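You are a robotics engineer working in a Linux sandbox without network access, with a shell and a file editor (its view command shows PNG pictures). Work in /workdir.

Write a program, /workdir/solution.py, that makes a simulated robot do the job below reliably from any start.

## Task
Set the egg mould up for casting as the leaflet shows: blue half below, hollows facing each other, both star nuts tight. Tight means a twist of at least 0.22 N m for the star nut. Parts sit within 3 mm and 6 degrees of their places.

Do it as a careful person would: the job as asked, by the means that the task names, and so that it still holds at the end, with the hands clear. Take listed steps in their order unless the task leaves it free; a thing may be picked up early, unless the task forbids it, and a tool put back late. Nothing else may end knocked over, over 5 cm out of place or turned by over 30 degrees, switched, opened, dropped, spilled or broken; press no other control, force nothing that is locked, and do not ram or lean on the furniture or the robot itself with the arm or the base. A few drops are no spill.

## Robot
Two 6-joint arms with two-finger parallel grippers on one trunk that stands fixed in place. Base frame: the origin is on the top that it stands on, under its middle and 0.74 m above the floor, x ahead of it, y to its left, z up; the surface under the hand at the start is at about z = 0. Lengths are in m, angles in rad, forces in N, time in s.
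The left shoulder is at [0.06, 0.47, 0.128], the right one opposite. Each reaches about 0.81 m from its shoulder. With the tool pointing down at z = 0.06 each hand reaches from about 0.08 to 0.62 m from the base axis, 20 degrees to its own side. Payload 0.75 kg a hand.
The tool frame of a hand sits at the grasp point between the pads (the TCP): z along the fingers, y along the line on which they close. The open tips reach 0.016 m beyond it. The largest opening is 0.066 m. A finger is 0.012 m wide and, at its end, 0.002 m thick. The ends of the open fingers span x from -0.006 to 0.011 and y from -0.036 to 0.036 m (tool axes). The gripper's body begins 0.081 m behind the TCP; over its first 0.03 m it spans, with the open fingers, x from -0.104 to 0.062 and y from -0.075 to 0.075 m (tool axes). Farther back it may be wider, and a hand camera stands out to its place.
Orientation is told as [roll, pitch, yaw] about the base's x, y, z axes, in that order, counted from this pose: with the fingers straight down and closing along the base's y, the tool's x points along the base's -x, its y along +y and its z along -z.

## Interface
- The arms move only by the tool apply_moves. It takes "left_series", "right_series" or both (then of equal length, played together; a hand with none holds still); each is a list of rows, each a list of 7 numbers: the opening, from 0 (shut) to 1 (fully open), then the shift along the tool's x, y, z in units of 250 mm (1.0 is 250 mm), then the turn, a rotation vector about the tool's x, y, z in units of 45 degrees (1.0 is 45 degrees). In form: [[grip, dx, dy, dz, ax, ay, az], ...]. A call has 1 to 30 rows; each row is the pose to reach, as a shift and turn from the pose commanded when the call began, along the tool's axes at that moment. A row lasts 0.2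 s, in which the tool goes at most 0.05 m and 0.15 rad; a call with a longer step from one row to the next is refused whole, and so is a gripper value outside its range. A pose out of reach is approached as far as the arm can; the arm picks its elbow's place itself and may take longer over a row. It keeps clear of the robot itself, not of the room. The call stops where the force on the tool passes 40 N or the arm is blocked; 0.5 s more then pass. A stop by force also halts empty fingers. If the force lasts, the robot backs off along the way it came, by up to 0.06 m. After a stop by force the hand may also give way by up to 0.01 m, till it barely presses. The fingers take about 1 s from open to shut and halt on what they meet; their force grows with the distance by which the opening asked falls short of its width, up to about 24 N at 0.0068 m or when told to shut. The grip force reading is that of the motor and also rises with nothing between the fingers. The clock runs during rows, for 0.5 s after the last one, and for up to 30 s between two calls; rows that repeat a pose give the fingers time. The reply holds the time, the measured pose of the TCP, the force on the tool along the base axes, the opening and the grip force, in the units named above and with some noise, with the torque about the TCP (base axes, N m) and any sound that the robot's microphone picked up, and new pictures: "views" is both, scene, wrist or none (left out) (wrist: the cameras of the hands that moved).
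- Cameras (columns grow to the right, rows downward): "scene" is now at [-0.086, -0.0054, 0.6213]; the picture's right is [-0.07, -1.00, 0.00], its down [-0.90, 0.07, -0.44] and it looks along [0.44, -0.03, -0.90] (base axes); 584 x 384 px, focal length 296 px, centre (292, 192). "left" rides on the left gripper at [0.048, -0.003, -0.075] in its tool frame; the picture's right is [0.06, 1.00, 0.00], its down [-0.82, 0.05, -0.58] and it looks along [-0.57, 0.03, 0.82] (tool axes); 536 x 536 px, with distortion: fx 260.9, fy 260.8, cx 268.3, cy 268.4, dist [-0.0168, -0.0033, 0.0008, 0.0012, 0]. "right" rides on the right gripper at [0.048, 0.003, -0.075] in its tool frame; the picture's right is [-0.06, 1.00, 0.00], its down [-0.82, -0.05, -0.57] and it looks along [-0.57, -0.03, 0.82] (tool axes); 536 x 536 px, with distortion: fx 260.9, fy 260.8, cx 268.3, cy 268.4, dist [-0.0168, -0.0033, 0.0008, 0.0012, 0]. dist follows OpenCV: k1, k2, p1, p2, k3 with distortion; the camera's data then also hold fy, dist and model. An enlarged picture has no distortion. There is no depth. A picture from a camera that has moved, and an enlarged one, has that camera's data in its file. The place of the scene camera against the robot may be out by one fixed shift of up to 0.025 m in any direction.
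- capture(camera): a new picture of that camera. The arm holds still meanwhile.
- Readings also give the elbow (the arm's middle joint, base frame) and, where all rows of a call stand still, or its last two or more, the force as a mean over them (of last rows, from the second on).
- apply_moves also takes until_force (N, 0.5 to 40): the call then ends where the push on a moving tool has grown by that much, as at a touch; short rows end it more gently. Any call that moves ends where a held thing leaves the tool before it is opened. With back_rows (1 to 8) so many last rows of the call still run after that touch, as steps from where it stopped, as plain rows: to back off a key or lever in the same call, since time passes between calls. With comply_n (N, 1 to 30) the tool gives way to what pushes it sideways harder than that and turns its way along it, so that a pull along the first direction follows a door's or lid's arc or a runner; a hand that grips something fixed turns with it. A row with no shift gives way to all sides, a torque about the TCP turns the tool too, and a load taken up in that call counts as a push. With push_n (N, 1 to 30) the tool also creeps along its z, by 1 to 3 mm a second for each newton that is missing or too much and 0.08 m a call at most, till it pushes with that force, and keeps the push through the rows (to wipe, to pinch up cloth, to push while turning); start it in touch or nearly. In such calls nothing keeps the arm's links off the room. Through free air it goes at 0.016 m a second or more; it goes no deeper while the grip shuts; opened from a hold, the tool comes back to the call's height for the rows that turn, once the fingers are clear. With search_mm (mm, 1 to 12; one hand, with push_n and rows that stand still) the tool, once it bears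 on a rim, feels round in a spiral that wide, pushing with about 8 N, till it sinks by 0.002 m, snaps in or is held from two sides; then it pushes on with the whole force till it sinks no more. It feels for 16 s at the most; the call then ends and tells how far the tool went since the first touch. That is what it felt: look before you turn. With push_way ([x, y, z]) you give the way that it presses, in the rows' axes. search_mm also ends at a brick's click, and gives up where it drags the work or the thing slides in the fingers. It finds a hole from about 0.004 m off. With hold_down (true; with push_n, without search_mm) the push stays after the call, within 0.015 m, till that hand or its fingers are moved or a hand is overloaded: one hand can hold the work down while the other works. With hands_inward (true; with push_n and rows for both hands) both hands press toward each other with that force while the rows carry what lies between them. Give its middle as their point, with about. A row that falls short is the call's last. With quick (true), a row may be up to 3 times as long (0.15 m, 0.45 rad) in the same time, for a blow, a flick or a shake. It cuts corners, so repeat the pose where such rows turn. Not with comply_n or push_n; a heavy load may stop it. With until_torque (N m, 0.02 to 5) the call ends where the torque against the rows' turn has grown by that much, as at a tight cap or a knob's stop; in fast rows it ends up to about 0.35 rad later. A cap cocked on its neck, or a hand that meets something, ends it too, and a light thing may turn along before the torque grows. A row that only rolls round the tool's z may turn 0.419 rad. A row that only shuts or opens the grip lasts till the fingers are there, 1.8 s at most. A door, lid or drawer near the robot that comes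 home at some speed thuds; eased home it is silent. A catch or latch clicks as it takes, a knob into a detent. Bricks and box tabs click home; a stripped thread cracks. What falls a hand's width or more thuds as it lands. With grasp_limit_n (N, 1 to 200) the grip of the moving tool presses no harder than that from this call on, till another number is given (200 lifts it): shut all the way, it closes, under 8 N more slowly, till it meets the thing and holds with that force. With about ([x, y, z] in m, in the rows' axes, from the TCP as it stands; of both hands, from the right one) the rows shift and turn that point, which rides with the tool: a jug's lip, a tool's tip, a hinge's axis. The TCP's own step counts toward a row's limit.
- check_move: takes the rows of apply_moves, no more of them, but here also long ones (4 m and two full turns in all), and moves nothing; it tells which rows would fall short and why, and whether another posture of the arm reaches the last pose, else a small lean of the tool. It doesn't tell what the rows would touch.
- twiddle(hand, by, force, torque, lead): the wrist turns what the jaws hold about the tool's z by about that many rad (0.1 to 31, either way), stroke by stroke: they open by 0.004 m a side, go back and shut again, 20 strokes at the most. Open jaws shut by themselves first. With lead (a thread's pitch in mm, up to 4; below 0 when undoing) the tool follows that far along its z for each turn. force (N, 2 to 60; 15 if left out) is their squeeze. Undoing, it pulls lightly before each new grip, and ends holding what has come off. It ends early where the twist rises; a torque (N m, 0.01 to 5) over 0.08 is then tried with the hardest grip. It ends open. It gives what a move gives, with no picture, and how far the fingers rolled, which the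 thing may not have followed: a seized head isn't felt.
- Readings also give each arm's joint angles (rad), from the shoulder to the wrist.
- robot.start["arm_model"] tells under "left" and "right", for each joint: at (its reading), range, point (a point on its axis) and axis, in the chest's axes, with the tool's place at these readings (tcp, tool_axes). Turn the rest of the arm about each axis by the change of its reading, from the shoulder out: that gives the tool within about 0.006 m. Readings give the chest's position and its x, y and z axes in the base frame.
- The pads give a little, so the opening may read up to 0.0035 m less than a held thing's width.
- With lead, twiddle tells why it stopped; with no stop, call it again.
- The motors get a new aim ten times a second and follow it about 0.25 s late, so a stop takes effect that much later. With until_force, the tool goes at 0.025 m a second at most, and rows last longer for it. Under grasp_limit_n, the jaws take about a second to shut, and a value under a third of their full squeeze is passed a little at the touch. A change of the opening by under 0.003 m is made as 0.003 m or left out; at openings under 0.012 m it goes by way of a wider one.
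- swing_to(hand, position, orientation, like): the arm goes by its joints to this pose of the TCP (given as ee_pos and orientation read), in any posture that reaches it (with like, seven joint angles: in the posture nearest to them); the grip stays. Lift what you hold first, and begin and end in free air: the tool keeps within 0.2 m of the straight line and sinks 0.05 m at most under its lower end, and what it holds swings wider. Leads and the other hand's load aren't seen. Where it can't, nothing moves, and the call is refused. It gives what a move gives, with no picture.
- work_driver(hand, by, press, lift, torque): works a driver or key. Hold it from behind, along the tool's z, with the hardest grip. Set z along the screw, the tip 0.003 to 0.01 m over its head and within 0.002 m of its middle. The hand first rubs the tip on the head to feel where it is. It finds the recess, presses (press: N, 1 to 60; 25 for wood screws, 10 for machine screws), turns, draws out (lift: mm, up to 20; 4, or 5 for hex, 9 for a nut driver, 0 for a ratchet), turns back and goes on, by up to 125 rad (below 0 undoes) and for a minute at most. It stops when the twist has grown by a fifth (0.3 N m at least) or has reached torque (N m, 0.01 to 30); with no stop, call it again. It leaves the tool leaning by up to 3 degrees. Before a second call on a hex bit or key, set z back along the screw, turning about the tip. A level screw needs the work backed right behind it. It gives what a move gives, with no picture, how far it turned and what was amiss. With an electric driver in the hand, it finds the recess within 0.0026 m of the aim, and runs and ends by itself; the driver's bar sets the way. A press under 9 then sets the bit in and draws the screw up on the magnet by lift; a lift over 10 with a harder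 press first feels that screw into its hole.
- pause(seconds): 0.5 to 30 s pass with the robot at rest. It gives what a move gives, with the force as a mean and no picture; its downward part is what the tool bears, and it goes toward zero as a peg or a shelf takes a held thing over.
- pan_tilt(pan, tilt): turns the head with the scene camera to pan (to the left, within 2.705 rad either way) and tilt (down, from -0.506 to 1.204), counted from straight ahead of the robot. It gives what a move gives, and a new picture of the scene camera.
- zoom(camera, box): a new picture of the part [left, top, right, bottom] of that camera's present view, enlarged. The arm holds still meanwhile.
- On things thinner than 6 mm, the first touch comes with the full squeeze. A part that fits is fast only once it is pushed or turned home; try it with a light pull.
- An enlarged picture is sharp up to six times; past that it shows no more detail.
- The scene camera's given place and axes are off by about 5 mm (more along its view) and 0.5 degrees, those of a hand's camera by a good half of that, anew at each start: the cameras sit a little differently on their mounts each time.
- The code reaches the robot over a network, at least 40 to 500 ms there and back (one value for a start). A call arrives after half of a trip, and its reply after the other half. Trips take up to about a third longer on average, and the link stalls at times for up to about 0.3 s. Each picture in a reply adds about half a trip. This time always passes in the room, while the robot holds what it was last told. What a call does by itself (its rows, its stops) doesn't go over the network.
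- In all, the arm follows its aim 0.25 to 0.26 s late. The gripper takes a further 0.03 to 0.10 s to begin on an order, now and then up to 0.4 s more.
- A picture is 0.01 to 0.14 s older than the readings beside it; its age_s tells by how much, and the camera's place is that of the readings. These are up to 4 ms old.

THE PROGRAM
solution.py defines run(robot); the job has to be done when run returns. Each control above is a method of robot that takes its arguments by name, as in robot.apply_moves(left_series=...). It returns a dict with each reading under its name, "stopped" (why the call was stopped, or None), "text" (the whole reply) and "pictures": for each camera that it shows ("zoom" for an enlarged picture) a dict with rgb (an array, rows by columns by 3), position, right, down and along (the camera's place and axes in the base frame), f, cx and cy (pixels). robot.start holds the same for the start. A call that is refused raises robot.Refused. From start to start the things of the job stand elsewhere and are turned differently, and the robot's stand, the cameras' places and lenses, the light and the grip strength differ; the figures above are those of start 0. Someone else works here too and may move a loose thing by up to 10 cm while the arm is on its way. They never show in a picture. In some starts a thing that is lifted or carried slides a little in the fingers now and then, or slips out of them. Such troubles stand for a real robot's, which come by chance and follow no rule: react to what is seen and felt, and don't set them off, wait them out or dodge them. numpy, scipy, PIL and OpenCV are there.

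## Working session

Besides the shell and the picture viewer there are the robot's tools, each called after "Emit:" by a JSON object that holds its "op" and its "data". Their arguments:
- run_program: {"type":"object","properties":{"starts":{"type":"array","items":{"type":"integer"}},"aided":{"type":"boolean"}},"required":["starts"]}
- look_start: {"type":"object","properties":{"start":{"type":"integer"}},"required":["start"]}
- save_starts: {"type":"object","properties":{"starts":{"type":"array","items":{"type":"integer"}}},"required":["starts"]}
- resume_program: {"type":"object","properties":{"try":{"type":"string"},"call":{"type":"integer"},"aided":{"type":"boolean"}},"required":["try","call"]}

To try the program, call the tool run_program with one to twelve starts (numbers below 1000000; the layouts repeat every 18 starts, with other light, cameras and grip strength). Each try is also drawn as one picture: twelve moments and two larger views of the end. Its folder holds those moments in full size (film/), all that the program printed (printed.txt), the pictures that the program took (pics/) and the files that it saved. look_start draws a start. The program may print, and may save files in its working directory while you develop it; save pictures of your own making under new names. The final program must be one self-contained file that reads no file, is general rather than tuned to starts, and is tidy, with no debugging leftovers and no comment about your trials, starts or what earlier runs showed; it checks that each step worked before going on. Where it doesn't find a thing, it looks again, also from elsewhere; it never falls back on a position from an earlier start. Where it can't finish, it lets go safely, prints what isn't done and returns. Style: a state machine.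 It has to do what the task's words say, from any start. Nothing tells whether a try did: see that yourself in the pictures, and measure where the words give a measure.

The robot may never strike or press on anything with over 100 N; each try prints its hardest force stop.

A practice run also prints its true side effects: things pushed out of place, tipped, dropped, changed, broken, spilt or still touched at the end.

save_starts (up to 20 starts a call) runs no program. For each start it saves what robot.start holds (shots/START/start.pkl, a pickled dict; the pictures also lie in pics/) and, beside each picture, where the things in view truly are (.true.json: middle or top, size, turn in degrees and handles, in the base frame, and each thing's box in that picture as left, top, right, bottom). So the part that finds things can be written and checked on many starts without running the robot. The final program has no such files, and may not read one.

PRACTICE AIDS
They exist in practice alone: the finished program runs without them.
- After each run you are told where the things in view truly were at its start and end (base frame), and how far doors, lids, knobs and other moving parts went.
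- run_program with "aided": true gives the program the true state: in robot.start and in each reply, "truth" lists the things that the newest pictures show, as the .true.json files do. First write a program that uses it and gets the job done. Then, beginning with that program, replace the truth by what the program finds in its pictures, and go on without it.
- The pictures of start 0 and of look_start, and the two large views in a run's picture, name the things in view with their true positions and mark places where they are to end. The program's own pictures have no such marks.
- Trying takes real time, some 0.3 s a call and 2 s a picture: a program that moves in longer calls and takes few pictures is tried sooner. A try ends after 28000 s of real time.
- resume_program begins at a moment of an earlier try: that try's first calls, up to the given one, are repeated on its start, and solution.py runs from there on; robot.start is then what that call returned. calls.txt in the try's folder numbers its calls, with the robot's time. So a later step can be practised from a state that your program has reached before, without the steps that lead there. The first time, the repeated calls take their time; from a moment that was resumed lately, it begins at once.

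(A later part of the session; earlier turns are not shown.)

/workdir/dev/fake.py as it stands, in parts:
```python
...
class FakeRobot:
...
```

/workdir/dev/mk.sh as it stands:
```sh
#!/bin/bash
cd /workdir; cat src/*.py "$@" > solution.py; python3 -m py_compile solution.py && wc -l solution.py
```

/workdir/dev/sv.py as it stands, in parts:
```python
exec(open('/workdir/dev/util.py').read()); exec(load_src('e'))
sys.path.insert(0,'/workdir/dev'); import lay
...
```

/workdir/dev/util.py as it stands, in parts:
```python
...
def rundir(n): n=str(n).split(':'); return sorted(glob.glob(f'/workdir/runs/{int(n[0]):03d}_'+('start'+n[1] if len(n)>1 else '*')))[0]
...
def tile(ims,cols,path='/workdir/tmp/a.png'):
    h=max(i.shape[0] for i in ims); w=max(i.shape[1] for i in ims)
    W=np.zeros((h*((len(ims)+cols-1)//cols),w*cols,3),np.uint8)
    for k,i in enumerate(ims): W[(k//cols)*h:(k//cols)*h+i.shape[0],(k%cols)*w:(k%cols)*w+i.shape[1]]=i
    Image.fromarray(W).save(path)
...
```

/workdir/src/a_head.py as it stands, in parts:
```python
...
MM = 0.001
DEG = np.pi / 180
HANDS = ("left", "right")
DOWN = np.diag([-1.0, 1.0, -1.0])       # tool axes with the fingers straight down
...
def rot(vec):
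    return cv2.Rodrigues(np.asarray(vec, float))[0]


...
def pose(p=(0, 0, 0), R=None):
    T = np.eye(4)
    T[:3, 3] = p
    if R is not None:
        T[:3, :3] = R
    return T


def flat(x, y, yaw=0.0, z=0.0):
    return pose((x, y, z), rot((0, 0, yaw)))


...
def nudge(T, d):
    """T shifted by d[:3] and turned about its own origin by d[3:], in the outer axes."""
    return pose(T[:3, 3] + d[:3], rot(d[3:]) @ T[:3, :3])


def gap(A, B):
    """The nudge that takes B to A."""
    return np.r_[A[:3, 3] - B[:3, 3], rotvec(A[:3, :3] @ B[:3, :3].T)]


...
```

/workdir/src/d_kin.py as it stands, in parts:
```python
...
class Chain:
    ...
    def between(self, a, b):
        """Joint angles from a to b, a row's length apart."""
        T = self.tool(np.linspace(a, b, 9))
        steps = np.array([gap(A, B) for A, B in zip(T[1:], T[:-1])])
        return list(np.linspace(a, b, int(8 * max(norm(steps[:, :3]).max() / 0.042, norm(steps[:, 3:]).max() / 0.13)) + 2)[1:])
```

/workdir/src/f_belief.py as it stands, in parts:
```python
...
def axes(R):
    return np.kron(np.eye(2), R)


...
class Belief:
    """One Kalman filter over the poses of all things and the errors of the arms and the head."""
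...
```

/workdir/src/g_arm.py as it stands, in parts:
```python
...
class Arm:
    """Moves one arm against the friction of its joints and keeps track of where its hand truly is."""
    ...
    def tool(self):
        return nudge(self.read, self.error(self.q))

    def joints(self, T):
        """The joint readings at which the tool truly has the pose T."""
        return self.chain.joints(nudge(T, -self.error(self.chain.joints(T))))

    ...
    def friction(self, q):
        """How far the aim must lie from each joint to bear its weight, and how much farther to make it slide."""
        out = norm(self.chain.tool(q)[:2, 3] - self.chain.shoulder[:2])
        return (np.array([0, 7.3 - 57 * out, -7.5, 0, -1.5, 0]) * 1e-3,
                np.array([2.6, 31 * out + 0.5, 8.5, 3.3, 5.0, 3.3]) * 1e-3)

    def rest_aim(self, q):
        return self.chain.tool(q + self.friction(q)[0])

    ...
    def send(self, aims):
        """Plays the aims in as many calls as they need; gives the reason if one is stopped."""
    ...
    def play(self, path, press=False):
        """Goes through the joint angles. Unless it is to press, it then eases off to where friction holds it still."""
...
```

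```bash
cd /workdir && cat > dev/vm.py <<'E'
# usage: vm.py RUN[:start] COLS SCALE [crop x0,y0,x1,y1] ids
import sys; exec(open('/workdir/dev/util.py').read())
d=rundir(sys.argv[1]); cols=int(sys.argv[2]); sc=float(sys.argv[3]); a=sys.argv[4:]; crop=None
if ',' in a[0]: crop=[int(x) for x in a[0].split(',')]; a=a[1:]
ims=[]
for k in a:
    im=cv2.imread(f'{d}/v{int(k):03d}.jpg')[...,::-1]
    if crop: im=im[crop[1]:crop[3],crop[0]:crop[2]]
    im=cv2.resize(im,None,fx=sc,fy=sc,interpolation=cv2.INTER_AREA); cv2.putText(im,k,(4,16),0,.6,(255,0,255),2); ims.append(im)
tile(ims,cols)
E
cat > dev/lg.sh <<'E'
#!/bin/bash
# usage: lg.sh RUN START [from-regex] [lines]
d=$(ls -d /workdir/runs/$(printf %03d $1)_start$2*|head -1)
awk '/^survey/{s=1;print;next} /^[a-z]/{s=0} !(s&&/ ok /){print}' $d/log.txt | sed -n "/${3:-.}/,\$p" | head -${4:-60} | sed 's/  */ /g; s/\[ /[/g' | cut -c1-${5:-130}
E
chmod +x dev/lg.sh; python3 dev/vm.py 10 2 0.6 2 4; dev/lg.sh 10 0 "^grasp" 110
```

```text
grasp #133 t135
 line [4.7 1.2 -23.0][3.0 -0.4 0.4] left [0.1 -0.1 1.7][0.2 0.0 0.3]
 v25 guide pin ok s0.76 n48 u1.3 [0.7 -0.2 0.5][0.8 0.1 -1.1]
 line [1.2 -1.5 0.1][1.2 0.1 -1.0] left [0.5 0.5 -1.1][0.1 0.1 -0.4]
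 line [0.5 0.5 -23.1][0.1 0.1 -0.4] left [-0.7 -0.4 -0.6][-0.2 -0.0 0.0]
 v26 guide pin ok s0.69 n49 u1.1 [0.5 -0.1 1.0][-0.4 0.1 -0.1]
 fingers 0 -> 8.9 moved [-0.1 -0.2 0.1][-0.1 0.1 0.0]
 line [0.0 0.0 45.0][0.0 0.0 0.0] left [-0.5 -1.1 1.0][-0.0 -0.0 0.3]
 v27 held guide pin ok s0.87 n33 u0.9 [0.1 0.2 -1.2][-0.4 -0.5 -0.0]
carry_over #141 t144
carry_over #142 t144
carry_over #143 t144
carry_over #144 t144
carry_over #145 t144
carry_over #146 t144
align #148 t149
 v28 held guide pin ok s0.86 n33 u1.6 [1.4 -0.3 -1.9][0.3 0.5 -0.0]
 v28 base ok s0.93 n99 u2.2 [4.2 0.5 2.2][-1.4 -0.4 -3.3]
 line [0.8 3.4 -9.4][-1.6 -1.0 -3.5] left [-1.6 -0.3 1.0][-0.0 0.5 0.0]
 line [-1.6 -0.3 1.0][-0.0 0.5 0.0] left [-0.3 -0.5 -1.5][-0.1 -0.3 -0.1]
 v29 held guide pin ok s0.90 n34 u0.9 [0.3 -0.0 -0.3][0.2 -0.2 0.0]
 v29 base ok s0.92 n96 u0.4 [-0.2 -0.0 -0.2][-0.1 -0.0 -0.0]
 line [-0.5 -0.7 -6.9][0.1 -0.4 -0.1] left [1.3 2.3 2.0][0.4 -0.0 0.0]
 line [1.3 2.3 2.0][0.4 -0.0 0.0] left [-0.6 -1.5 0.1][-0.3 -0.0 0.2]
 line [-0.6 -1.5 0.1][-0.3 -0.0 0.2] left [-0.4 -0.3 -0.5][-0.1 0.0 -0.0]
 v30 held guide pin ok s0.83 n34 u1.0 [0.3 -0.1 -0.4][0.2 0.1 -0.0]
 v30 base ok s0.93 n96 u0.6 [0.1 -0.1 -0.4][-0.0 0.0 -0.0]
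insert #156 t157
 line [-0.3 -0.5 -15.0][-0.1 -0.0 -0.0] left [0.9 0.7 0.1][-0.4 0.2 0.1] press
 height -1.1
 line [0.9 0.7 -2.9][-0.4 0.2 0.1] left [0.6 0.5 -0.8][-0.0 -0.2 -0.0] press
release #158 t160
 fingers 24 -> 23.7 moved [0.2 -0.2 0.0][-0.1 -0.2 -0.1]
 line [0.0 0.0 25.0][0.0 0.0 0.0] left [1.0 1.3 -0.5][-0.1 -0.0 -0.1]
 v31 base ok s0.93 n105 u0.8 [-0.3 -0.1 -0.3][-0.2 -0.0 -0.0]
 v31 guide pin ok s0.68 n46 u1.8 [-1.0 -0.1 -0.5][-0.1 0.6 -0.0]
 v31 guide pin ok s0.69 n46 u0.9 [-0.2 -0.1 -0.3][-0.0 0.2 -0.0]
 line [0.0 0.0 8.0][0.0 0.0 0.0] left [-1.3 -1.1 0.4][-0.2 0.2 -0.1]
approach #163 t166 right guide pin seat lean 19 [328.9 -229.0 29.5]
 v32 guide pin ok s0.81 n43 u3.1 [6.6 -2.8 -1.6][-3.0 -2.0 0.5]
grasp #166 t169
 line [5.7 2.7 -22.6][-2.5 -2.2 0.7] left [0.5 0.5 0.3][-0.1 0.1 -0.2]
 v33 guide pin ok s0.68 n43 u1.7 [0.7 -0.6 1.4][-0.4 -0.3 -0.1]
 line [1.0 0.2 -22.9][-0.3 -0.1 -0.3] left [-1.2 -0.7 0.6][0.3 -0.4 0.2]
 v34 guide pin ok s0.50 n42 u0.8 [0.4 -0.1 -0.0][-0.2 0.1 -0.1]
 fingers 0 -> 8.5 moved [0.2 0.2 0.1][0.2 -0.2 0.6]
 line [0.0 0.0 45.0][0.0 0.0 0.0] left [1.4 -0.5 -1.4][-0.2 0.2 -0.2]
 v35 held guide pin NO s0.76 n16 u3.2 [-2.5 0.0 -1.5][0.1 2.4 0.0]
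carry_over #173 t176
align #175 t179
 v36 held guide pin NO s0.79 n16 u3.4 [-3.2 -0.1 -5.5][0.2 -0.1 0.0]
 v36 base ok s0.82 n138 u2.4 [-1.6 -0.2 4.5][0.8 1.3 -0.2]
 v36 guide pin ok s0.76 n52 u3.6 [0.2 0.7 -2.2][-0.0 -0.3 0.0]
 line [1.3 -2.6 -7.8][0.6 1.5 -0.3] left [-1.0 2.9 4.3][0.2 -0.1 -0.1]
 line [-1.0 2.9 4.3][0.2 -0.1 -0.1] left [-0.0 0.5 -0.1][0.2 0.0 0.0]
 v37 held guide pin ok s0.73 n38 u3.1 [1.7 1.0 0.4][-1.0 -3.3 -0.3]
 v37 base ok s0.81 n128 u2.0 [0.5 -0.5 1.1][-0.2 -0.0 -0.1]
 v37 guide pin ok s0.78 n52 u1.4 [0.1 0.2 -0.7][0.0 -0.1 0.0]
 line [0.4 -4.2 -5.0][3.4 1.0 0.0] left [0.2 -2.2 -5.8][-0.5 0.1 0.1]
 line [0.2 -2.2 -5.8][-0.5 0.1 0.1] left [-0.9 0.8 4.5][0.4 -0.2 -0.0]
 line [-0.9 0.8 4.5][0.4 -0.2 -0.0] left [0.5 -1.6 -1.8][-0.4 0.2 -0.1]
 line [0.5 -1.6 -1.8][-0.4 0.2 -0.1] left [-0.3 1.4 -0.6][0.2 -0.1 0.3]
 v38 held guide pin NO s0.43 n16 u0.9 [0.4 0.0 0.2][-0.0 -0.1 0.0]
 v38 base ok s0.74 n124 u1.3 [0.4 -0.5 0.5][-0.0 0.1 -0.2]
 v38 guide pin ok s0.69 n53 u0.7 [0.1 -0.1 -0.1][-0.1 -0.2 -0.0]
 line [0.3 1.0 -1.2][0.2 -0.1 0.1] left [0.6 -0.5 1.2][0.0 -0.1 -0.3]
 line [0.6 -0.5 1.2][0.0 -0.1 -0.3] left [0.1 0.1 -3.2][-0.3 0.2 0.0]
 line [0.1 0.1 -3.2][-0.3 0.2 0.0] left [0.4 -0.2 2.3][0.3 -0.3 -0.1]
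 line [0.4 -0.2 2.3][0.3 -0.3 -0.1] left [-1.2 0.9 -1.3][-0.2 0.4 0.3]
 v39 held guide pin ok s0.79 n32 u2.8 [-0.9 -0.8 0.9][1.2 0.5 -0.8]
 v39 base ok s0.78 n123 u1.0 [0.3 -0.1 0.4][-0.0 0.1 0.0]
 v39 guide pin ok s0.61 n52 u1.0 [0.3 0.1 -0.5][-0.0 -0.1 0.0]
 line [-0.9 1.4 -0.2][-0.7 -0.0 -0.8] left [2.1 -0.1 3.5][0.4 -0.2 -0.1]
 line [2.1 -0.1 3.5][0.4 -0.2 -0.1] left [-2.2 -1.1 -3.8][-0.7 -0.0 -0.2]
 line [-2.2 -1.1 -3.8][-0.7 -0.0 -0.2] left [0.4 1.0 5.1][0.6 -0.2 0.2]
 line [0.4 1.0 5.1][0.6 -0.2 0.2] left [0.3 -0.8 -4.5][-0.6 0.4 0.1]
 v40 held guide pin ok s0.80 n32 u1.1 [-0.2 -0.1 0.4][0.2 0.2 -0.1]
 v40 base ok s0.82 n128 u1.3 [-0.8 0.1 0.1][0.0 0.0 -0.1]
 v40 guide pin ok s0.78 n53 u0.8 [0.1 -0.0 -0.3][-0.0 -0.1 0.0]
 line [-0.4 -0.6 -4.2][-0.7 0.3 -0.2] left [0.3 1.0 2.5][0.6 -0.3 -0.2]
 line [0.3 1.0 2.5][0.6 -0.3 -0.2] left [-0.9 -1.2 -2.6][-0.6 0.3 0.2]
 line [-0.9 -1.2 -2.6][-0.6 0.3 0.2] left [0.7 0.6 2.6][0.6 -0.3 -0.2]
 line [0.7 0.6 2.6][0.6 -0.3 -0.2] left [-0.4 0.2 -3.1][-0.3 0.3 0.1]
insert #198 t206
 line [-0.4 0.2 -16.1][-0.3 0.3 0.1] left [0.0 -2.3 -6.2][-1.1 0.2 0.1] press
 height 5.4
 line [0.0 -2.3 8.8][-1.1 0.2 0.1] left [-0.2 -0.4 0.0][-0.0 -0.1 -0.2]
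align #200 t209
 v41 held guide pin ok s0.86 n48 u1.5 [0.9 -1.0 -0.2][1.2 -0.1 -0.4]
 v41 base ok s0.75 n126 u0.3 [0.1 -0.1 0.1][-0.0 0.0 0.0]
 v41 guide pin ok s0.78 n53 u0.7 [0.2 -0.1 -0.2][-0.1 -0.1 0.0]
 line [0.0 -1.3 3.5][0.1 -1.1 -0.7] left [0.9 0.2 1.6][-0.0 -0.1 0.3]
 line [0.9 0.2 1.6][-0.0 -0.1 0.3] left [0.2 -0.0 1.2][0.4 0.0 -0.3]
 v42 held guide pin ok s0.85 n48 u1.3 [-0.5 0.7 0.0][-0.5 0.0 -0.2]
 v42 base ok s0.76 n131 u0.6 [-0.3 0.1 -0.1][0.1 -0.0 -0.0]
 v42 guide pin ok s0.79 n53 u0.7 [0.1 0.0 -0.4][-0.0 -0.1 0.0]
 line [-0.2 0.2 -4.0][0.6 0.6 -0.6] left [0.6 0.7 1.5][-0.0 -0.2 0.0]
 line [0.6 0.7 1.5][-0.0 -0.2 0.0] left [-1.0 -0.6 -1.2][-0.2 0.3 0.1]
 line [-1.0 -0.6 -1.2][-0.2 0.3 0.1] left [1.5 0.3 1.5][0.4 -0.4 -0.2]
 line [1.5 0.3 1.5][0.4 -0.4 -0.2] left [-1.4 -1.1 -2.4][-0.6 0.4 0.0]
 v43 held guide pin ok s0.81 n41 u2.2 [-0.8 -0.8 0.1][0.2 -0.1 0.4]
 v43 base ok s0.74 n125 u0.9 [0.4 -0.2 0.2][0.0 0.0 -0.0]
 v43 guide pin ok s0.76 n53 u0.4 [0.2 -0.2 0.0][-0.0 -0.0 0.0]
 line [-0.6 -1.1 -3.0][-0.5 0.2 1.1] left [1.1 0.5 1.4][0.2 -0.3 0.0]
 line [1.1 0.5 1.4][0.2 -0.3 0.0] left [-0.8 -1.2 -4.3][-0.5 0.4 -0.0]
 line [-0.8 -1.2 -4.3][-0.5 0.4 -0.0] left [-0.1 2.8 3.7][0.6 -0.4 0.2]
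 line [-0.1 2.8 3.7][0.6 -0.4 0.2] left [-0.6 -3.2 -3.2][-0.7 0.5 -0.3]
 v44 held guide pin ok s0.76 n31 u3.6 [-1.4 0.8 -0.9][-0.2 -0.3 -0.3]
 v44 base ok s0.81 n123 u0.4 [-0.1 -0.0 0.2][-0.0 0.0 0.0]
 v44 guide pin ok s0.63 n53 u0.5 [0.1 -0.1 -0.2][-0.0 -0.0 0.0]
```

View /workdir/tmp/a.png

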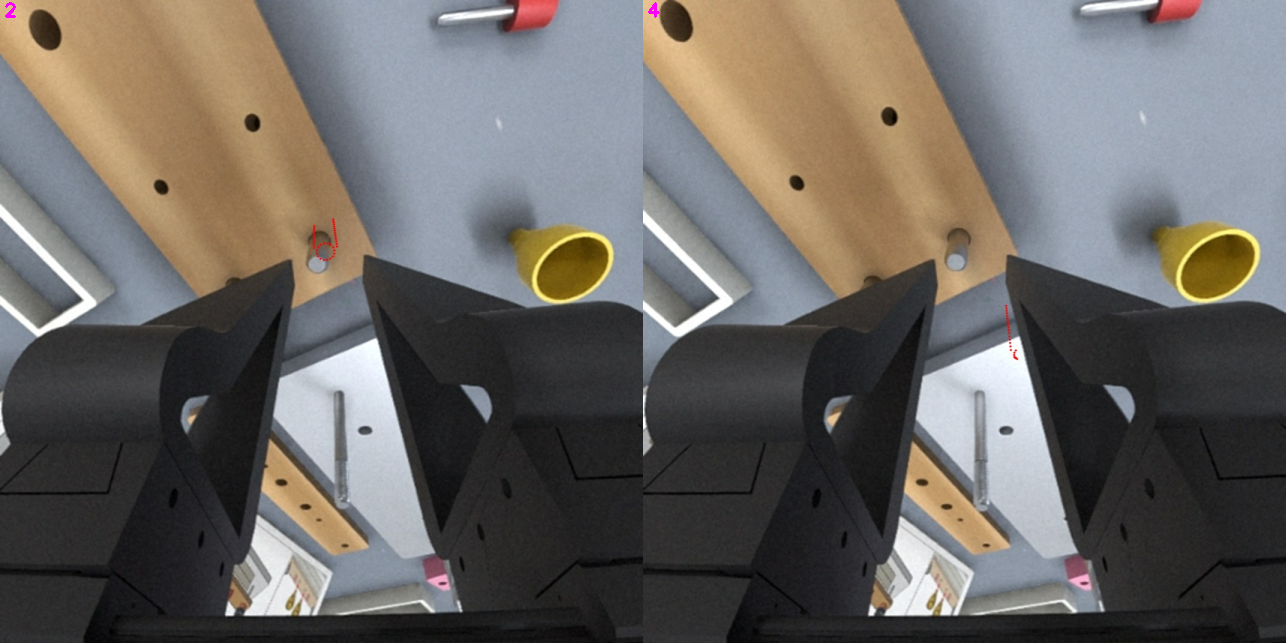

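```bash
cd /workdir && dev/lg.sh 10 0 "^grasp" 400 | grep -v "^ line.*[^s]$" | sed -n '88,175p' | cut -c1-90; tail -3 runs/010_start0/calls.txt | cut -c1-300
```

```text
 line [0.2 -0.2 -14.1][-0.2 0.2 0.8] left [-0.5 -3.0 -6.6][-1.2 0.3 0.0] press
 height 5.8
align #242 t259
 v50 held guide pin ok s0.89 n46 u2.0 [1.9 -1.5 0.5][0.4 0.7 0.2]
 v50 base ok s0.76 n127 u0.7 [0.1 0.3 -0.2][-0.0 -0.1 -0.0]
 v50 guide pin ok s0.70 n53 u0.4 [0.0 -0.1 -0.2][-0.0 -0.0 0.0]
 v51 held guide pin ok s0.84 n41 u1.8 [-0.4 -0.6 0.0][-0.3 -0.1 -0.1]
 v51 base ok s0.81 n133 u1.0 [-0.5 0.2 -0.1][0.1 0.0 0.1]
 v51 guide pin ok s0.77 n53 u0.6 [0.0 -0.2 0.2][0.0 -0.0 0.0]
 v52 held guide pin NO s0.89 n14 u4.1 [1.3 0.0 1.7][0.0 -0.2 -0.0]
 v52 base ok s0.75 n128 u0.4 [0.0 -0.1 -0.2][-0.0 0.0 0.0]
 v52 guide pin ok s0.77 n53 u0.4 [0.1 -0.1 -0.2][-0.0 -0.0 0.0]
insert #253 t272
 line [-0.2 -0.4 -13.7][0.4 0.1 0.1] left [-0.9 -2.8 -6.6][-1.0 0.2 0.2] press
 height 5.8
align #255 t275
 v53 held guide pin ok s0.79 n34 u1.4 [0.3 0.2 0.1][-1.2 -0.3 -0.5]
 v53 base ok s0.75 n131 u0.4 [-0.1 0.0 0.2][-0.0 0.0 -0.0]
 v53 guide pin ok s0.75 n53 u0.3 [0.1 -0.1 -0.0][0.0 -0.0 0.0]
 v54 held guide pin ok s0.90 n44 u2.0 [0.2 -1.2 0.1][0.3 -0.0 0.0]
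 v54 base ok s0.75 n132 u0.7 [0.2 -0.4 0.1][-0.1 -0.0 -0.0]
 v54 guide pin ok s0.74 n53 u0.6 [0.1 -0.1 -0.0][0.0 -0.1 0.0]
 v55 held guide pin NO s0.71 n13 u0.6 [0.1 0.2 0.2][0.0 -0.0 0.0]
 v55 base ok s0.77 n128 u0.5 [-0.1 0.2 0.1][0.0 -0.0 -0.1]
 v55 guide pin ok s0.74 n53 u0.7 [-0.0 -0.1 -0.2][-0.0 -0.1 -0.0]
 v56 held guide pin NO s0.82 n15 u3.8 [1.0 1.1 1.3][0.1 -0.1 0.0]
 v56 base ok s0.74 n127 u0.5 [0.1 0.2 -0.1][0.1 0.0 0.0]
 v56 guide pin ok s0.71 n53 u0.3 [0.1 -0.1 0.0][-0.0 -0.0 0.0]
insert #270 t292
 line [0.1 -0.2 -11.8][0.0 0.0 0.2] left [0.3 -3.1 -6.4][-0.9 0.0 -0.1] press
 height 5.6
 line [0.3 -3.1 -9.4][-0.9 0.0 -0.1] left [0.0 -3.9 -9.2][-1.2 0.1 -0.2] press
release #272 t295
 fingers 24 -> 24.1 moved [0.0 0.3 0.2][0.0 0.0 0.0]
 v57 base ok s0.82 n164 u1.2 [-0.6 -0.2 0.5][-0.1 0.1 0.0]
 v57 guide pin ok s0.74 n53 u0.8 [0.3 0.0 -0.3][-0.0 -0.1 0.0]
 v57 guide pin NO s0.66 n16 u2.8 [1.1 1.5 0.0][-0.3 0.2 -0.0]
 v57 guide pin NO s0.66 n16 u2.8 [1.1 1.5 0.0][-0.3 0.2 -0.0]
approach #277 t301 left blue half seat lean 10 [216.2 342.2 10.9]
 v58 blue half ok s0.92 n105 u0.9 [-1.5 -4.8 -0.7][-2.4 1.0 2.4]
grasp #281 t312
 v59 blue half ok s0.98 n83 u1.3 [0.7 0.3 0.4][0.1 -0.1 0.2]
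 v60 blue half ok s0.97 n79 u1.2 [0.5 0.2 0.1][0.0 -0.1 0.3]
 fingers 0 -> 42.2 moved [0.1 -0.2 0.0][-0.2 0.0 -0.1]
 v61 held blue half ok s0.94 n73 u2.8 [-3.8 0.1 1.9][0.3 0.0 0.1]
carry_over #290 t322
carry_over #291 t322
align #293 t327
 v62 held blue half ok s0.94 n73 u0.3 [-0.3 0.0 0.2][-0.1 0.0 -0.0]
 v62 base ok s0.95 n88 u1.9 [0.7 0.4 5.0][0.7 1.1 -0.4]
 v62 guide pin NO s0.00 n0 u0.0 [0.0 0.0 0.0][0.0 0.0 0.0]
 v62 guide pin NO s0.00 n0 u0.0 [0.0 0.0 0.0][0.0 0.0 0.0]
 v63 held blue half ok s0.92 n73 u0.2 [-0.1 -0.0 0.0][0.0 0.0 0.0]
 v63 base ok s0.94 n91 u0.9 [0.1 0.3 0.0][0.0 0.1 -0.2]
 v63 guide pin NO s0.00 n0 u0.0 [0.0 0.0 0.0][0.0 0.0 0.0]
 v63 guide pin NO s0.00 n0 u0.0 [0.0 0.0 0.0][0.0 0.0 0.0]
 v64 held blue half ok s0.93 n73 u0.7 [-0.2 -0.0 -0.1][-0.0 -0.1 -0.0]
 v64 base ok s0.95 n89 u0.6 [0.1 -0.1 0.3][0.0 -0.1 -0.0]
 v64 guide pin NO s0.00 n0 u0.0 [0.0 0.0 0.0][0.0 0.0 0.0]
 v64 guide pin NO s0.00 n0 u0.0 [0.0 0.0 0.0][0.0 0.0 0.0]
 v65 held blue half ok s0.93 n73 u0.6 [-0.1 0.0 -0.0][-0.0 -0.1 -0.0]
 v65 base ok s0.96 n91 u0.5 [-0.1 -0.2 -0.2][-0.0 0.0 -0.1]
 v65 guide pin NO s0.00 n0 u0.0 [0.0 0.0 0.0][0.0 0.0 0.0]
 v65 guide pin NO s0.00 n0 u0.0 [0.0 0.0 0.0][0.0 0.0 0.0]
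 v66 held blue half ok s0.92 n73 u0.4 [-0.1 -0.0 -0.0][-0.0 -0.1 -0.0]
 v66 base ok s0.92 n94 u1.0 [-0.1 -0.2 0.4][-0.0 -0.0 0.2]
 v66 guide pin NO s0.00 n0 u0.0 [0.0 0.0 0.0][0.0 0.0 0.0]
 v66 guide pin NO s0.00 n0 u0.0 [0.0 0.0 0.0][0.0 0.0 0.0]
insert #315 t353
 line [-0.4 0.3 -12.7][-0.4 -0.1 -0.2] left [-0.4 0.1 -2.9][0.1 0.1 -0.0] press
 height 38.1
 line [-0.4 0.1 -41.9][0.1 0.1 -0.0] left [-2.7 3.7 -27.1][2.4 1.2 0.7] press
release #317 t357
 fingers 58 -> 58.1 moved [0.1 0.8 0.1][0.2 0.0 0.0]
 v67 base ok s0.68 n143 u0.5 [-0.3 0.0 -0.1][-0.0 0.0 0.1]
 v67 blue half NO s0.20 n85 u1.5 [0.1 -0.5 0.3][-0.2 -0.0 -0.5]
 v67 guide pin NO s0.18 n37 u0.4 [-0.2 -0.0 0.0][0.0 -0.0 -0.0]
 v67 guide pin NO s0.22 n6 u0.6 [-0.4 0.1 0.0][-0.0 -0.0 0.0]
 v67 blue half NO s0.20 n85 u1.5 [0.1 -0.5 0.3][-0.2 -0.0 -0.5]
 EXC Trouble("a move is out of the left arm's reach")
end 321 361.0
319 359.4 s apply_moves
320 361.0 s apply_moves
321 361.1 s capture
```

```bash
cd /workdir && python3 dev/vm.py 10 4 0.6 250,200,830,760 27 30 31 34 36 40 44 50
```

```text
(no output)
```

View /workdir/tmp/a.png

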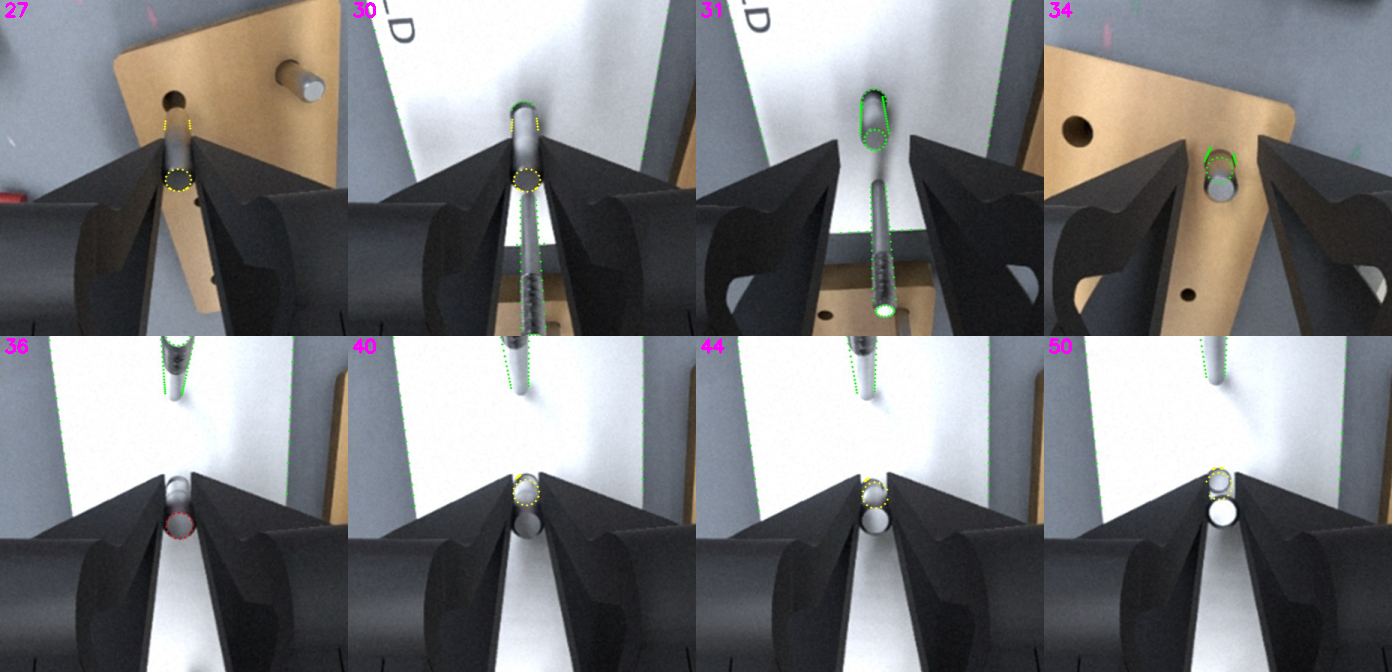

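```bash
cd /workdir && cat > dev/e8.py <<'E'

import pickle
def run(robot):
    b=Belief(); arms=[Arm(robot,h,b) for h in HANDS]; L,a=arms
    L.play(L.chain.between(L.q,L.chain.joints(pose((0.26,0.48,0.3),DOWN))))
    rng=np.random.default_rng(1); data=[]
    def move(q,var):
        q0=a.q.copy(); sag,band=a.friction(q); d=q-q0; lead=np.sign(d)*(np.abs(d)>4e-4)
        f=lambda x,k: a.chain.tool(q0+x*d+sag+k*lead*band)
        aims={0:[f(1,1)]*3,1:[f(0,.7),f(1,1),f(1,1),f(1,1)],2:[f(0,.7),f(.4,.9),f(.8,1),f(1,1),f(1,1),f(1,1)]}[var]
        a.send(aims+[a.rest_aim(q)]); a.aim=a.rest_aim(a.q)
        data.append((r,var,q0,q,a.q.copy(),sag,band))
    for r,lean,z in ((0.36,0,0.14),(0.53,0,0.14),(0.6,20,0.14),(0.56,45,0.14)):
        A=flat(0.06,-0.47,1.05)@pose((r,0,z),rot((0,-lean*DEG,0))@rot((0,0,0.5))@DOWN)
        a.play(a.chain.between(a.q,a.chain.joints(A)))
        for var in (0,1,2):
            for k in range(16):
                d=np.r_[rng.normal(0,1.6,3)*MM,rng.normal(0,0.3,3)*DEG]
                move(a.chain.joints(nudge(A,d)),var)
    pickle.dump(data,open('data.pkl','wb'))
E
dev/mk.sh dev/e8.py
```

```text
1499 solution.py
```

Emit:
{"op": "run_program", "data": {"starts": [0,1,3,4]}}

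```text
start 0: the program ran to its end; ended at 336 s after 197 calls; force stops 0; side effects: none; picture: runs/011_start0/film.png
truly, at the start (base frame, m): lower mould half middle [0.22, 0.339, 0.011], turned -154.0 degrees; upper mould half middle [0.284, 0.201, 0.011], turned 14.0 degrees; clamp plate middle [0.43, -0.019, 0.005], turned -91.0 degrees; guide pin middle [0.281, -0.234, 0.03], turned -90.0 degrees; mould jacket middle [0.489, 0.295, 0.011], turned 0.0 degrees; spacer middle [0.171, -0.001, 0.005], turned -167.0 degrees; core pin middle [0.203, -0.063, 0.007], turned 72.0 degrees; pouring spout middle [0.183, -0.176, 0.025], turned -179.0 degrees; guide pin middle [0.335, -0.234, 0.03], turned -90.0 degrees; mould jacket middle [0.446, -0.356, 0.011], turned 90.0 degrees; spacer middle [0.091, -0.03, 0.005], turned 174.0 degrees; core pin middle [0.173, -0.281, 0.007], turned -112.0 degrees; pouring spout middle [0.371, -0.455, 0.025], turned 31.0 degrees; star nut middle [0.187, 0.117, 0.009], turned 19.0 degrees; star nut middle [0.091, -0.156, 0.009], turned -68.0 degrees; mould base middle [0.323, -0.012, 0.049], turned -90.0 degrees
truly, at the end (base frame, m): lower mould half middle [0.22, 0.339, 0.011], turned -154.0 degrees; upper mould half middle [0.284, 0.201, 0.011], turned 14.0 degrees; clamp plate middle [0.43, -0.019, 0.005], turned -91.0 degrees; guide pin middle [0.281, -0.234, 0.03], turned -90.0 degrees; mould jacket middle [0.489, 0.295, 0.011], turned 0.0 degrees; spacer middle [0.171, -0.001, 0.005], turned -167.0 degrees; core pin middle [0.203, -0.063, 0.007], turned 72.0 degrees; pouring spout middle [0.183, -0.176, 0.025], turned -179.0 degrees; guide pin middle [0.335, -0.234, 0.03], turned -90.0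 degrees; mould jacket middle [0.446, -0.356, 0.011], turned 90.0 degrees; spacer middle [0.091, -0.03, 0.005], turned 174.0 degrees; core pin middle [0.173, -0.281, 0.007], turned -112.0 degrees; pouring spout middle [0.371, -0.455, 0.025], turned 31.0 degrees; star nut middle [0.187, 0.117, 0.009], turned 19.0 degrees; star nut middle [0.091, -0.156, 0.009], turned -68.0 degrees; mould base middle [0.323, -0.012, 0.049], turned -90.0 degrees

start 1: the program ran to its end; ended at 340 s after 197 calls; force stops 0; side effects: none; picture: runs/011_start1/film.png
truly, at the start (base frame, m): lower mould half middle [0.109, 0.198, 0.011], turned -76.0 degrees; upper mould half middle [0.248, 0.302, 0.011], turned 80.0 degrees; clamp plate middle [0.42, -0.011, 0.005], turned -91.0 degrees; guide pin middle [0.292, -0.21, 0.03], turned -92.0 degrees; mould jacket middle [0.41, 0.342, 0.011], turned 117.0 degrees; spacer middle [0.194, -0.076, 0.005], turned -59.0 degrees; core pin middle [0.125, -0.076, 0.007], turned 168.0 degrees; pouring spout middle [0.191, -0.02, 0.025], turned 31.0 degrees; guide pin middle [0.346, -0.212, 0.03], turned -92.0 degrees; mould jacket middle [0.456, -0.268, 0.011], turned 71.0 degrees; spacer middle [0.465, 0.168, 0.005], turned -104.0 degrees; core pin middle [0.336, -0.42, 0.007], turned 55.0 degrees; pouring spout middle [0.181, -0.244, 0.025], turned -81.0 degrees; star nut middle [0.07, -0.085, 0.009], turned -56.0 degrees; star nut middle [0.174, -0.357, 0.009], turned 134.0 degrees; mould base middle [0.323, -0.012, 0.049], turned -90.0 degrees
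truly, at the end (base frame, m): lower mould half middle [0.109, 0.198, 0.011], turned -76.0 degrees; upper mould half middle [0.248, 0.302, 0.011], turned 80.0 degrees; clamp plate middle [0.42, -0.011, 0.005], turned -91.0 degrees; guide pin middle [0.292, -0.21, 0.03], turned -92.0 degrees; mould jacket middle [0.41, 0.342, 0.011], turned 117.0 degrees; spacer middle [0.194, -0.076, 0.005], turned -59.0 degrees; core pin middle [0.125, -0.076, 0.007], turned 168.0 degrees; pouring spout middle [0.191, -0.02, 0.025], turned 31.0 degrees; guide pin middle [0.346, -0.212, 0.03], turned -92.0 degrees; mould jacket middle [0.456, -0.268, 0.011], turned 71.0 degrees; spacer middle [0.465, 0.168, 0.005], turned -104.0 degrees; core pin middle [0.336, -0.42, 0.007], turned 55.0 degrees; pouring spout middle [0.181, -0.244, 0.025], turned -81.0 degrees; star nut middle [0.07, -0.085, 0.009], turned -56.0 degrees; star nut middle [0.174, -0.357, 0.009], turned 134.0 degrees; mould base middle [0.323, -0.012, 0.049], turned -90.0 degrees

start 3: the program ran to its end; ended at 363 s after 197 calls; force stops 0; side effects: none; picture: runs/011_start3/film.png
truly, at the start (base frame, m): lower mould half middle [0.304, 0.245, 0.011], turned -68.0 degrees; upper mould half middle [0.113, 0.194, 0.011], turned -3.0 degrees; clamp plate middle [0.432, 0.014, 0.005], turned -85.0 degrees; guide pin middle [0.281, -0.234, 0.03], turned -90.0 degrees; mould jacket middle [0.519, 0.351, 0.011], turned -126.0 degrees; spacer middle [0.084, -0.211, 0.005], turned 105.0 degrees; core pin middle [0.258, -0.442, 0.007], turned -134.0 degrees; pouring spout middle [0.24, -0.33, 0.025], turned -13.0 degrees; guide pin middle [0.335, -0.234, 0.03], turned -90.0 degrees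; mould jacket middle [0.562, -0.286, 0.011], turned -179.0 degrees; spacer middle [0.194, -0.201, 0.005], turned -168.0 degrees; core pin middle [0.042, -0.278, 0.007], turned -57.0 degrees; pouring spout middle [0.503, -0.415, 0.025], turned -39.0 degrees; star nut middle [0.343, 0.418, 0.009], turned 138.0 degrees; star nut middle [0.138, -0.155, 0.009], turned -99.0 degrees; mould base middle [0.323, -0.012, 0.049], turned -90.0 degrees
truly, at the end (base frame, m): lower mould half middle [0.304, 0.245, 0.011], turned -68.0 degrees; upper mould half middle [0.113, 0.194, 0.011], turned -3.0 degrees; clamp plate middle [0.432, 0.014, 0.005], turned -85.0 degrees; guide pin middle [0.281, -0.234, 0.03], turned -90.0 degrees; mould jacket middle [0.519, 0.351, 0.011], turned -126.0 degrees; spacer middle [0.084, -0.211, 0.005], turned 105.0 degrees; core pin middle [0.258, -0.442, 0.007], turned -134.0 degrees; pouring spout middle [0.24, -0.33, 0.025], turned -13.0 degrees; guide pin middle [0.335, -0.234, 0.03], turned -90.0 degrees; mould jacket middle [0.562, -0.286, 0.011], turned -179.0 degrees; spacer middle [0.194, -0.201, 0.005], turned -168.0 degrees; core pin middle [0.042, -0.278, 0.007], turned -57.0 degrees; star nut middle [0.343, 0.418, 0.009], turned 138.0 degrees; star nut middle [0.138, -0.155, 0.009], turned -99.0 degrees; mould base middle [0.323, -0.012, 0.049], turned -90.0 degrees; leaflet middle [0.592, 0.022, 0.133], turned -87.0 degrees

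start 4: the program ran to its end; ended at 354 s after 197 calls; force stops 0; side effects: none; picture: runs/011_start4/film.png
truly, at the start (base frame, m): lower mould half middle [0.514, 0.337, 0.011], turned 101.0 degrees; upper mould half middle [0.324, 0.356, 0.011], turned -100.0 degrees; clamp plate middle [0.453, -0.105, 0.005], turned 74.0 degrees; guide pin middle [0.281, -0.234, 0.03], turned -90.0 degrees; mould jacket middle [0.427, 0.338, 0.011], turned -93.0 degrees; spacer middle [0.142, -0.023, 0.005], turned -104.0 degrees; core pin middle [0.31, -0.185, 0.007], turned 86.0 degrees; pouring spout middle [0.299, -0.458, 0.025], turned -123.0 degrees; guide pin middle [0.335, -0.234, 0.03], turned -90.0 degrees; mould jacket middle [0.539, -0.398, 0.011], turned -111.0 degrees; spacer middle [0.212, -0.107, 0.005], turned -169.0 degrees; core pin middle [0.219, -0.222, 0.007], turned 11.0 degrees; pouring spout middle [0.143, -0.331, 0.025], turned 92.0 degrees; star nut middle [0.128, 0.225, 0.009], turned 50.0 degrees; star nut middle [0.158, -0.155, 0.009], turned 67.0 degrees; mould base middle [0.323, -0.012, 0.049], turned -90.0 degrees
truly, at the end (base frame, m): lower mould half middle [0.514, 0.337, 0.011], turned 101.0 degrees; upper mould half middle [0.324, 0.356, 0.011], turned -100.0 degrees; clamp plate middle [0.453, -0.105, 0.005], turned 74.0 degrees; guide pin middle [0.281, -0.234, 0.03], turned -90.0 degrees; mould jacket middle [0.427, 0.338, 0.011], turned -93.0 degrees; spacer middle [0.142, -0.023, 0.005], turned -104.0 degrees; core pin middle [0.31, -0.185, 0.007], turned 86.0 degrees; pouring spout middle [0.299, -0.458, 0.025], turned -123.0 degrees; guide pin middle [0.335, -0.234, 0.03], turned -90.0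 degrees; mould jacket middle [0.539, -0.398, 0.011], turned -111.0 degrees; spacer middle [0.212, -0.107, 0.005], turned -169.0 degrees; core pin middle [0.219, -0.222, 0.007], turned 11.0 degrees; pouring spout middle [0.143, -0.331, 0.025], turned 92.0 degrees; star nut middle [0.128, 0.225, 0.009], turned 50.0 degrees; star nut middle [0.158, -0.155, 0.009], turned 67.0 degrees; mould base middle [0.323, -0.012, 0.049], turned -90.0 degrees
```

```bash
cd /workdir && cat > dev/t21.py <<'E'
exec(open('/workdir/dev/util.py').read())
np.set_printoptions(precision=1,floatmode='fixed')
D={n:pickle.load(open(rundir(f'11:{n}')+'/data.pkl','rb')) for n in (0,1,3,4)}
def st(rows):
    d=np.array([x[3]-x[2] for x in rows]); r=np.array([x[3]-x[4] for x in rows]); s=np.sign(d)*(abs(d)>4e-4)
    out=[]
    for j in range(6):
        m=s[:,j]!=0; A=np.c_[np.ones(m.sum()),s[m,j]]; c=np.linalg.lstsq(A,r[m,j],rcond=None)[0]; out.append((*c,np.std(r[m,j]-A@c)))
    return np.array(out).T*1e3
for r in (0.36,0.53,0.6,0.56):
    for n in D:
        o=st([x for x in D[n] if x[0]==r and x[1]==2]); print(r,n,'sag',o[0],'band',o[1],'sd',o[2])
    for var in (0,1,2):
        o=np.mean([st([x for x in D[n] if x[0]==r and x[1]==var]) for n in D],0); print('   var',var,'band',o[1],'sd',o[2])
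    print('   model',D[0][[x[0] for x in D[0]].index(r)][6]*1e3)
E
python3 dev/t21.py
```

```text
0.36 0 sag [ 0.1 -0.1  0.3 -0.2  0.2 -0.2] band [-0.0 -0.7 -1.7 -0.4 -1.7 -1.5] sd [1.7 1.3 2.2 2.5 2.0 3.1]
0.36 1 sag [ 0.1 -0.6 -0.3 -0.0  0.4  0.4] band [ 0.8 -3.0 -5.4 -0.5 -2.8 -0.3] sd [1.7 3.6 5.5 2.3 4.9 3.3]
0.36 3 sag [0.1 0.1 0.2 0.2 0.2 0.1] band [ 0.5 -1.5 -0.7 -0.7 -0.2 -2.0] sd [1.9 2.9 2.7 2.3 2.4 2.9]
0.36 4 sag [ 0.0 -0.1  0.5 -1.0  0.2  0.5] band [-0.4 -0.8 -0.9 -2.3 -1.0 -3.8] sd [1.6 2.1 2.7 2.1 3.6 2.8]
   var 0 band [-0.5 -1.2 -1.1 -1.0 -1.8 -1.0] sd [2.1 2.6 2.9 2.9 2.6 4.3]
   var 1 band [ 0.1 -1.5 -1.6 -1.3 -2.4 -1.5] sd [2.0 2.3 3.5 2.6 2.6 3.9]
   var 2 band [ 0.2 -1.5 -2.2 -1.0 -1.4 -1.9] sd [1.7 2.5 3.3 2.3 3.2 3.0]
   model [ 2.6 11.7  8.5  3.3  5.0  3.3]
0.53 0 sag [ 0.1  0.3 -0.7 -0.1  0.4  0.3] band [ 0.6 -0.3 -1.5 -0.6 -1.0  0.1] sd [0.9 4.2 2.7 1.5 2.8 2.3]
0.53 1 sag [-0.1 -0.2  1.2  0.1 -0.7 -0.5] band [ 0.3 -3.0 -3.3 -0.3 -1.7 -0.6] sd [0.9 2.3 5.6 2.1 4.0 3.4]
0.53 3 sag [-0.2  0.3 -0.3  0.4 -0.3 -0.3] band [ 0.8 -3.0 -3.6 -0.6 -4.1 -0.7] sd [1.0 4.0 4.1 2.3 3.4 3.2]
0.53 4 sag [-0.5 -0.7  0.5  0.2  0.2 -0.3] band [-0.2 -2.3 -4.4 -1.1 -2.7  0.5] sd [2.3 3.2 4.4 2.4 3.8 2.5]
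   var 0 band [-0.7 -2.1 -3.0 -1.5 -4.7 -1.0] sd [1.9 4.3 7.0 1.9 4.9 2.7]
   var 1 band [-0.8 -2.8 -4.6 -0.9 -4.3 -0.8] sd [1.8 3.5 5.8 1.8 5.4 2.4]
   var 2 band [ 0.4 -2.2 -3.2 -0.6 -2.4 -0.2] sd [1.3 3.4 4.2 2.1 3.5 2.8]
   model [ 2.6 16.9  8.5  3.3  5.0  3.3]
0.6 0 sag [ 0.3 -0.8  1.5 -0.3  0.1  0.6] band [-0.2 -6.6 -7.4  0.1 -5.1  0.5] sd [1.7 3.9 6.3 2.2 6.1 3.2]
0.6 1 sag [-0.2 -0.1 -1.0  0.0  0.5  0.2] band [-0.6 -5.3 -6.2 -1.7 -5.3  0.1] sd [1.6 2.5 8.1 2.0 6.8 4.7]
0.6 3 sag [ 0.1 -0.6 -0.6 -0.5  0.2 -1.0] band [-0.1 -6.1 -4.2 -2.1 -3.3 -4.7] sd [1.0 3.8 5.7 2.7 4.9 3.3]
0.6 4 sag [ 0.2  0.3 -0.9 -0.3 -0.1 -0.3] band [-0.4 -3.6 -4.2 -1.0 -2.0 -2.9] sd [1.4 4.5 5.8 3.1 6.9 3.5]
   var 0 band [-0.6 -3.9 -4.5 -1.3 -4.7 -1.9] sd [1.7 4.1 5.1 2.5 5.0 3.5]
   var 1 band [-0.5 -4.1 -3.2 -0.9 -3.2 -0.8] sd [2.0 4.1 5.6 2.8 4.9 3.9]
   var 2 band [-0.3 -5.4 -5.5 -1.2 -3.9 -1.7] sd [1.4 3.7 6.5 2.5 6.2 3.7]
   model [ 2.6 19.0  8.5  3.3  5.0  3.3]
0.56 0 sag [ 0.0  0.7 -0.8  0.4 -0.2 -0.5] band [ 0.2 -7.5 -2.3  1.6 -2.1 -1.8] sd [0.9 2.3 2.4 6.5 4.6 8.2]
0.56 1 sag [ 0.1  0.7 -0.9  0.0  0.5  0.0] band [ 0.0 -8.6 -2.6 -5.6 -3.4 -8.3] sd [1.3 3.3 3.0 8.5 5.0 8.7]
0.56 3 sag [ 0.1  0.7 -0.7 -0.5 -0.1  0.8] band [  0.3 -10.0  -2.2  -4.0  -2.3  -2.9] sd [1.3 2.7 2.0 7.0 4.2 7.2]
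0.56 4 sag [-0.2  0.4 -0.4 -1.1 -0.6 -0.9] band [-0.5 -7.1 -2.0  3.7 -1.9  1.1] sd [ 1.6  1.9  2.4  7.5  3.5 12.1]
   var 0 band [-1.1 -7.1 -1.1 -1.6 -1.0 -2.0] sd [ 2.1  2.6  2.6 10.0  4.1 10.9]
   var 1 band [-0.5 -7.0 -1.7 -3.3 -3.7 -3.6] sd [ 1.8  3.4  3.4 10.0  4.2 11.1]
   var 2 band [ 0.0 -8.3 -2.3 -1.1 -2.4 -3.0] sd [1.3 2.5 2.4 7.4 4.3 9.1]
   model [ 2.6 17.9  8.5  3.3  5.0  3.3]
```

```bash
cd /workdir && cat > dev/t22.py <<'E'
UPTO='g'; exec(open('/workdir/dev/fake.py').read())
np.set_printoptions(precision=2,floatmode='fixed')
D={n:pickle.load(open(rundir(f'11:{n}')+'/data.pkl','rb')) for n in (0,1,3,4)}
ch=Arm(FakeRobot(0),'right',Belief()).chain
Rr=axes(rot((0,0,-1.05)))
for r in (0.36,0.53,0.6,0.56):
    E=[np.array([Rr@gap(ch.tool(x[3]),ch.tool(x[4])) for x in D[n] if x[0]==r])*1e3 for n in D]
    print(r,'sd',np.concatenate(E).std(0),'ac1',np.mean([(e[1:]*e[:-1]).mean(0)/e.var(0) for e in E],0))
    for lag in (1,2,4,8,16):
        print('   lag',lag,np.sqrt(np.mean([np.square(np.cumsum(e,0)[lag:]-np.cumsum(e,0)[:-lag]).mean(0) for e in E],0)))
    # model: r_k = f_k - f_{k-1} + n_k, f = s*db
    A=[[] for j in range(6)];B=[[] for j in range(6)]
    for n in D:
        X=[x for x in D[n] if x[0]==r]
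        d=np.array([x[3]-x[2] for x in X]); res=np.array([x[3]-x[4] for x in X]); s=np.sign(d)*(abs(d)>4e-4)
        for j in range(6): A[j].append(np.c_[s[1:,j],s[:-1,j],res[:-1,j]*1e3]); B[j].append(res[1:,j]*1e3)
    c=np.array([np.linalg.lstsq(np.vstack(A[j]),np.concatenate(B[j]),rcond=None)[0] for j in range(6)]).T
    print('   s',c[0],'sprev',c[1],'rprev',c[2])
E
python3 dev/t22.py
```

```text
0.36 sd [1.01 0.66 0.99 2.82 4.05 3.44] ac1 [-0.49 -0.42 -0.59 -0.52 -0.57 -0.51]
   lag 1 [1.02 0.65 1.00 2.73 4.06 3.44]
   lag 2 [0.94 0.71 0.89 2.69 3.63 3.29]
   lag 4 [1.01 0.77 0.99 2.79 3.87 3.39]
   lag 8 [1.03 0.80 0.98 2.70 3.78 3.45]
   lag 16 [0.98 0.67 1.11 2.66 3.73 3.53]
   s [ 0.04 -1.03 -0.96 -0.54 -1.01 -1.09] sprev [-0.12 -0.07 -0.36 -0.41  0.57 -0.55] rprev [-0.35 -0.50 -0.54 -0.49 -0.44 -0.48]
0.53 sd [0.79 0.98 1.64 2.32 4.94 3.00] ac1 [-0.48 -0.55 -0.51 -0.57 -0.63 -0.42]
   lag 1 [0.79 0.96 1.65 2.31 4.96 3.00]
   lag 2 [0.79 0.86 1.66 2.12 4.15 3.19]
   lag 4 [0.77 0.88 1.67 2.22 4.27 3.38]
   lag 8 [0.86 0.91 1.61 2.31 4.16 3.07]
   lag 16 [0.85 0.92 1.70 2.24 4.65 3.32]
   s [-0.09 -1.61 -2.11 -0.66 -2.53 -0.49] sprev [0.06 0.24 1.13 0.20 0.06 0.26] rprev [-0.57 -0.36 -0.35 -0.47 -0.41 -0.33]
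0.6 sd [0.84 1.09 2.94 2.51 6.82 3.66] ac1 [-0.41 -0.52 -0.63 -0.57 -0.73 -0.57]
   lag 1 [0.85 1.09 2.91 2.52 6.79 3.66]
   lag 2 [0.92 1.07 2.28 2.31 4.72 3.36]
   lag 4 [0.90 1.14 2.29 2.42 5.18 3.32]
   lag 8 [0.85 1.15 2.52 2.51 5.69 3.29]
   lag 16 [0.92 1.21 2.59 2.54 5.41 3.38]
   s [-0.18 -2.54 -3.46 -0.54 -2.43 -0.83] sprev [ 0.09  0.96  0.34 -0.04 -0.03  0.11] rprev [-0.34 -0.35 -0.29 -0.50 -0.46 -0.41]
0.56 sd [ 0.88  1.08  4.90  2.77 11.16  4.19] ac1 [-0.50 -0.55 -0.87 -0.50 -0.85 -0.45]
   lag 1 [ 0.88  1.08  4.92  2.75 11.21  4.18]
   lag 2 [0.89 1.03 2.37 2.65 5.97 4.31]
   lag 4 [1.04 1.14 2.93 2.78 7.29 4.19]
   lag 8 [1.08 1.07 3.95 2.64 9.36 4.12]
   lag 16 [1.19 1.12 3.66 2.48 8.28 4.15]
   s [-0.27 -4.56 -1.36 -0.75 -1.56 -1.66] sprev [-0.15  1.86  0.06  0.79 -0.25 -0.56] rprev [-0.49 -0.26 -0.26 -0.47 -0.55 -0.43]
```

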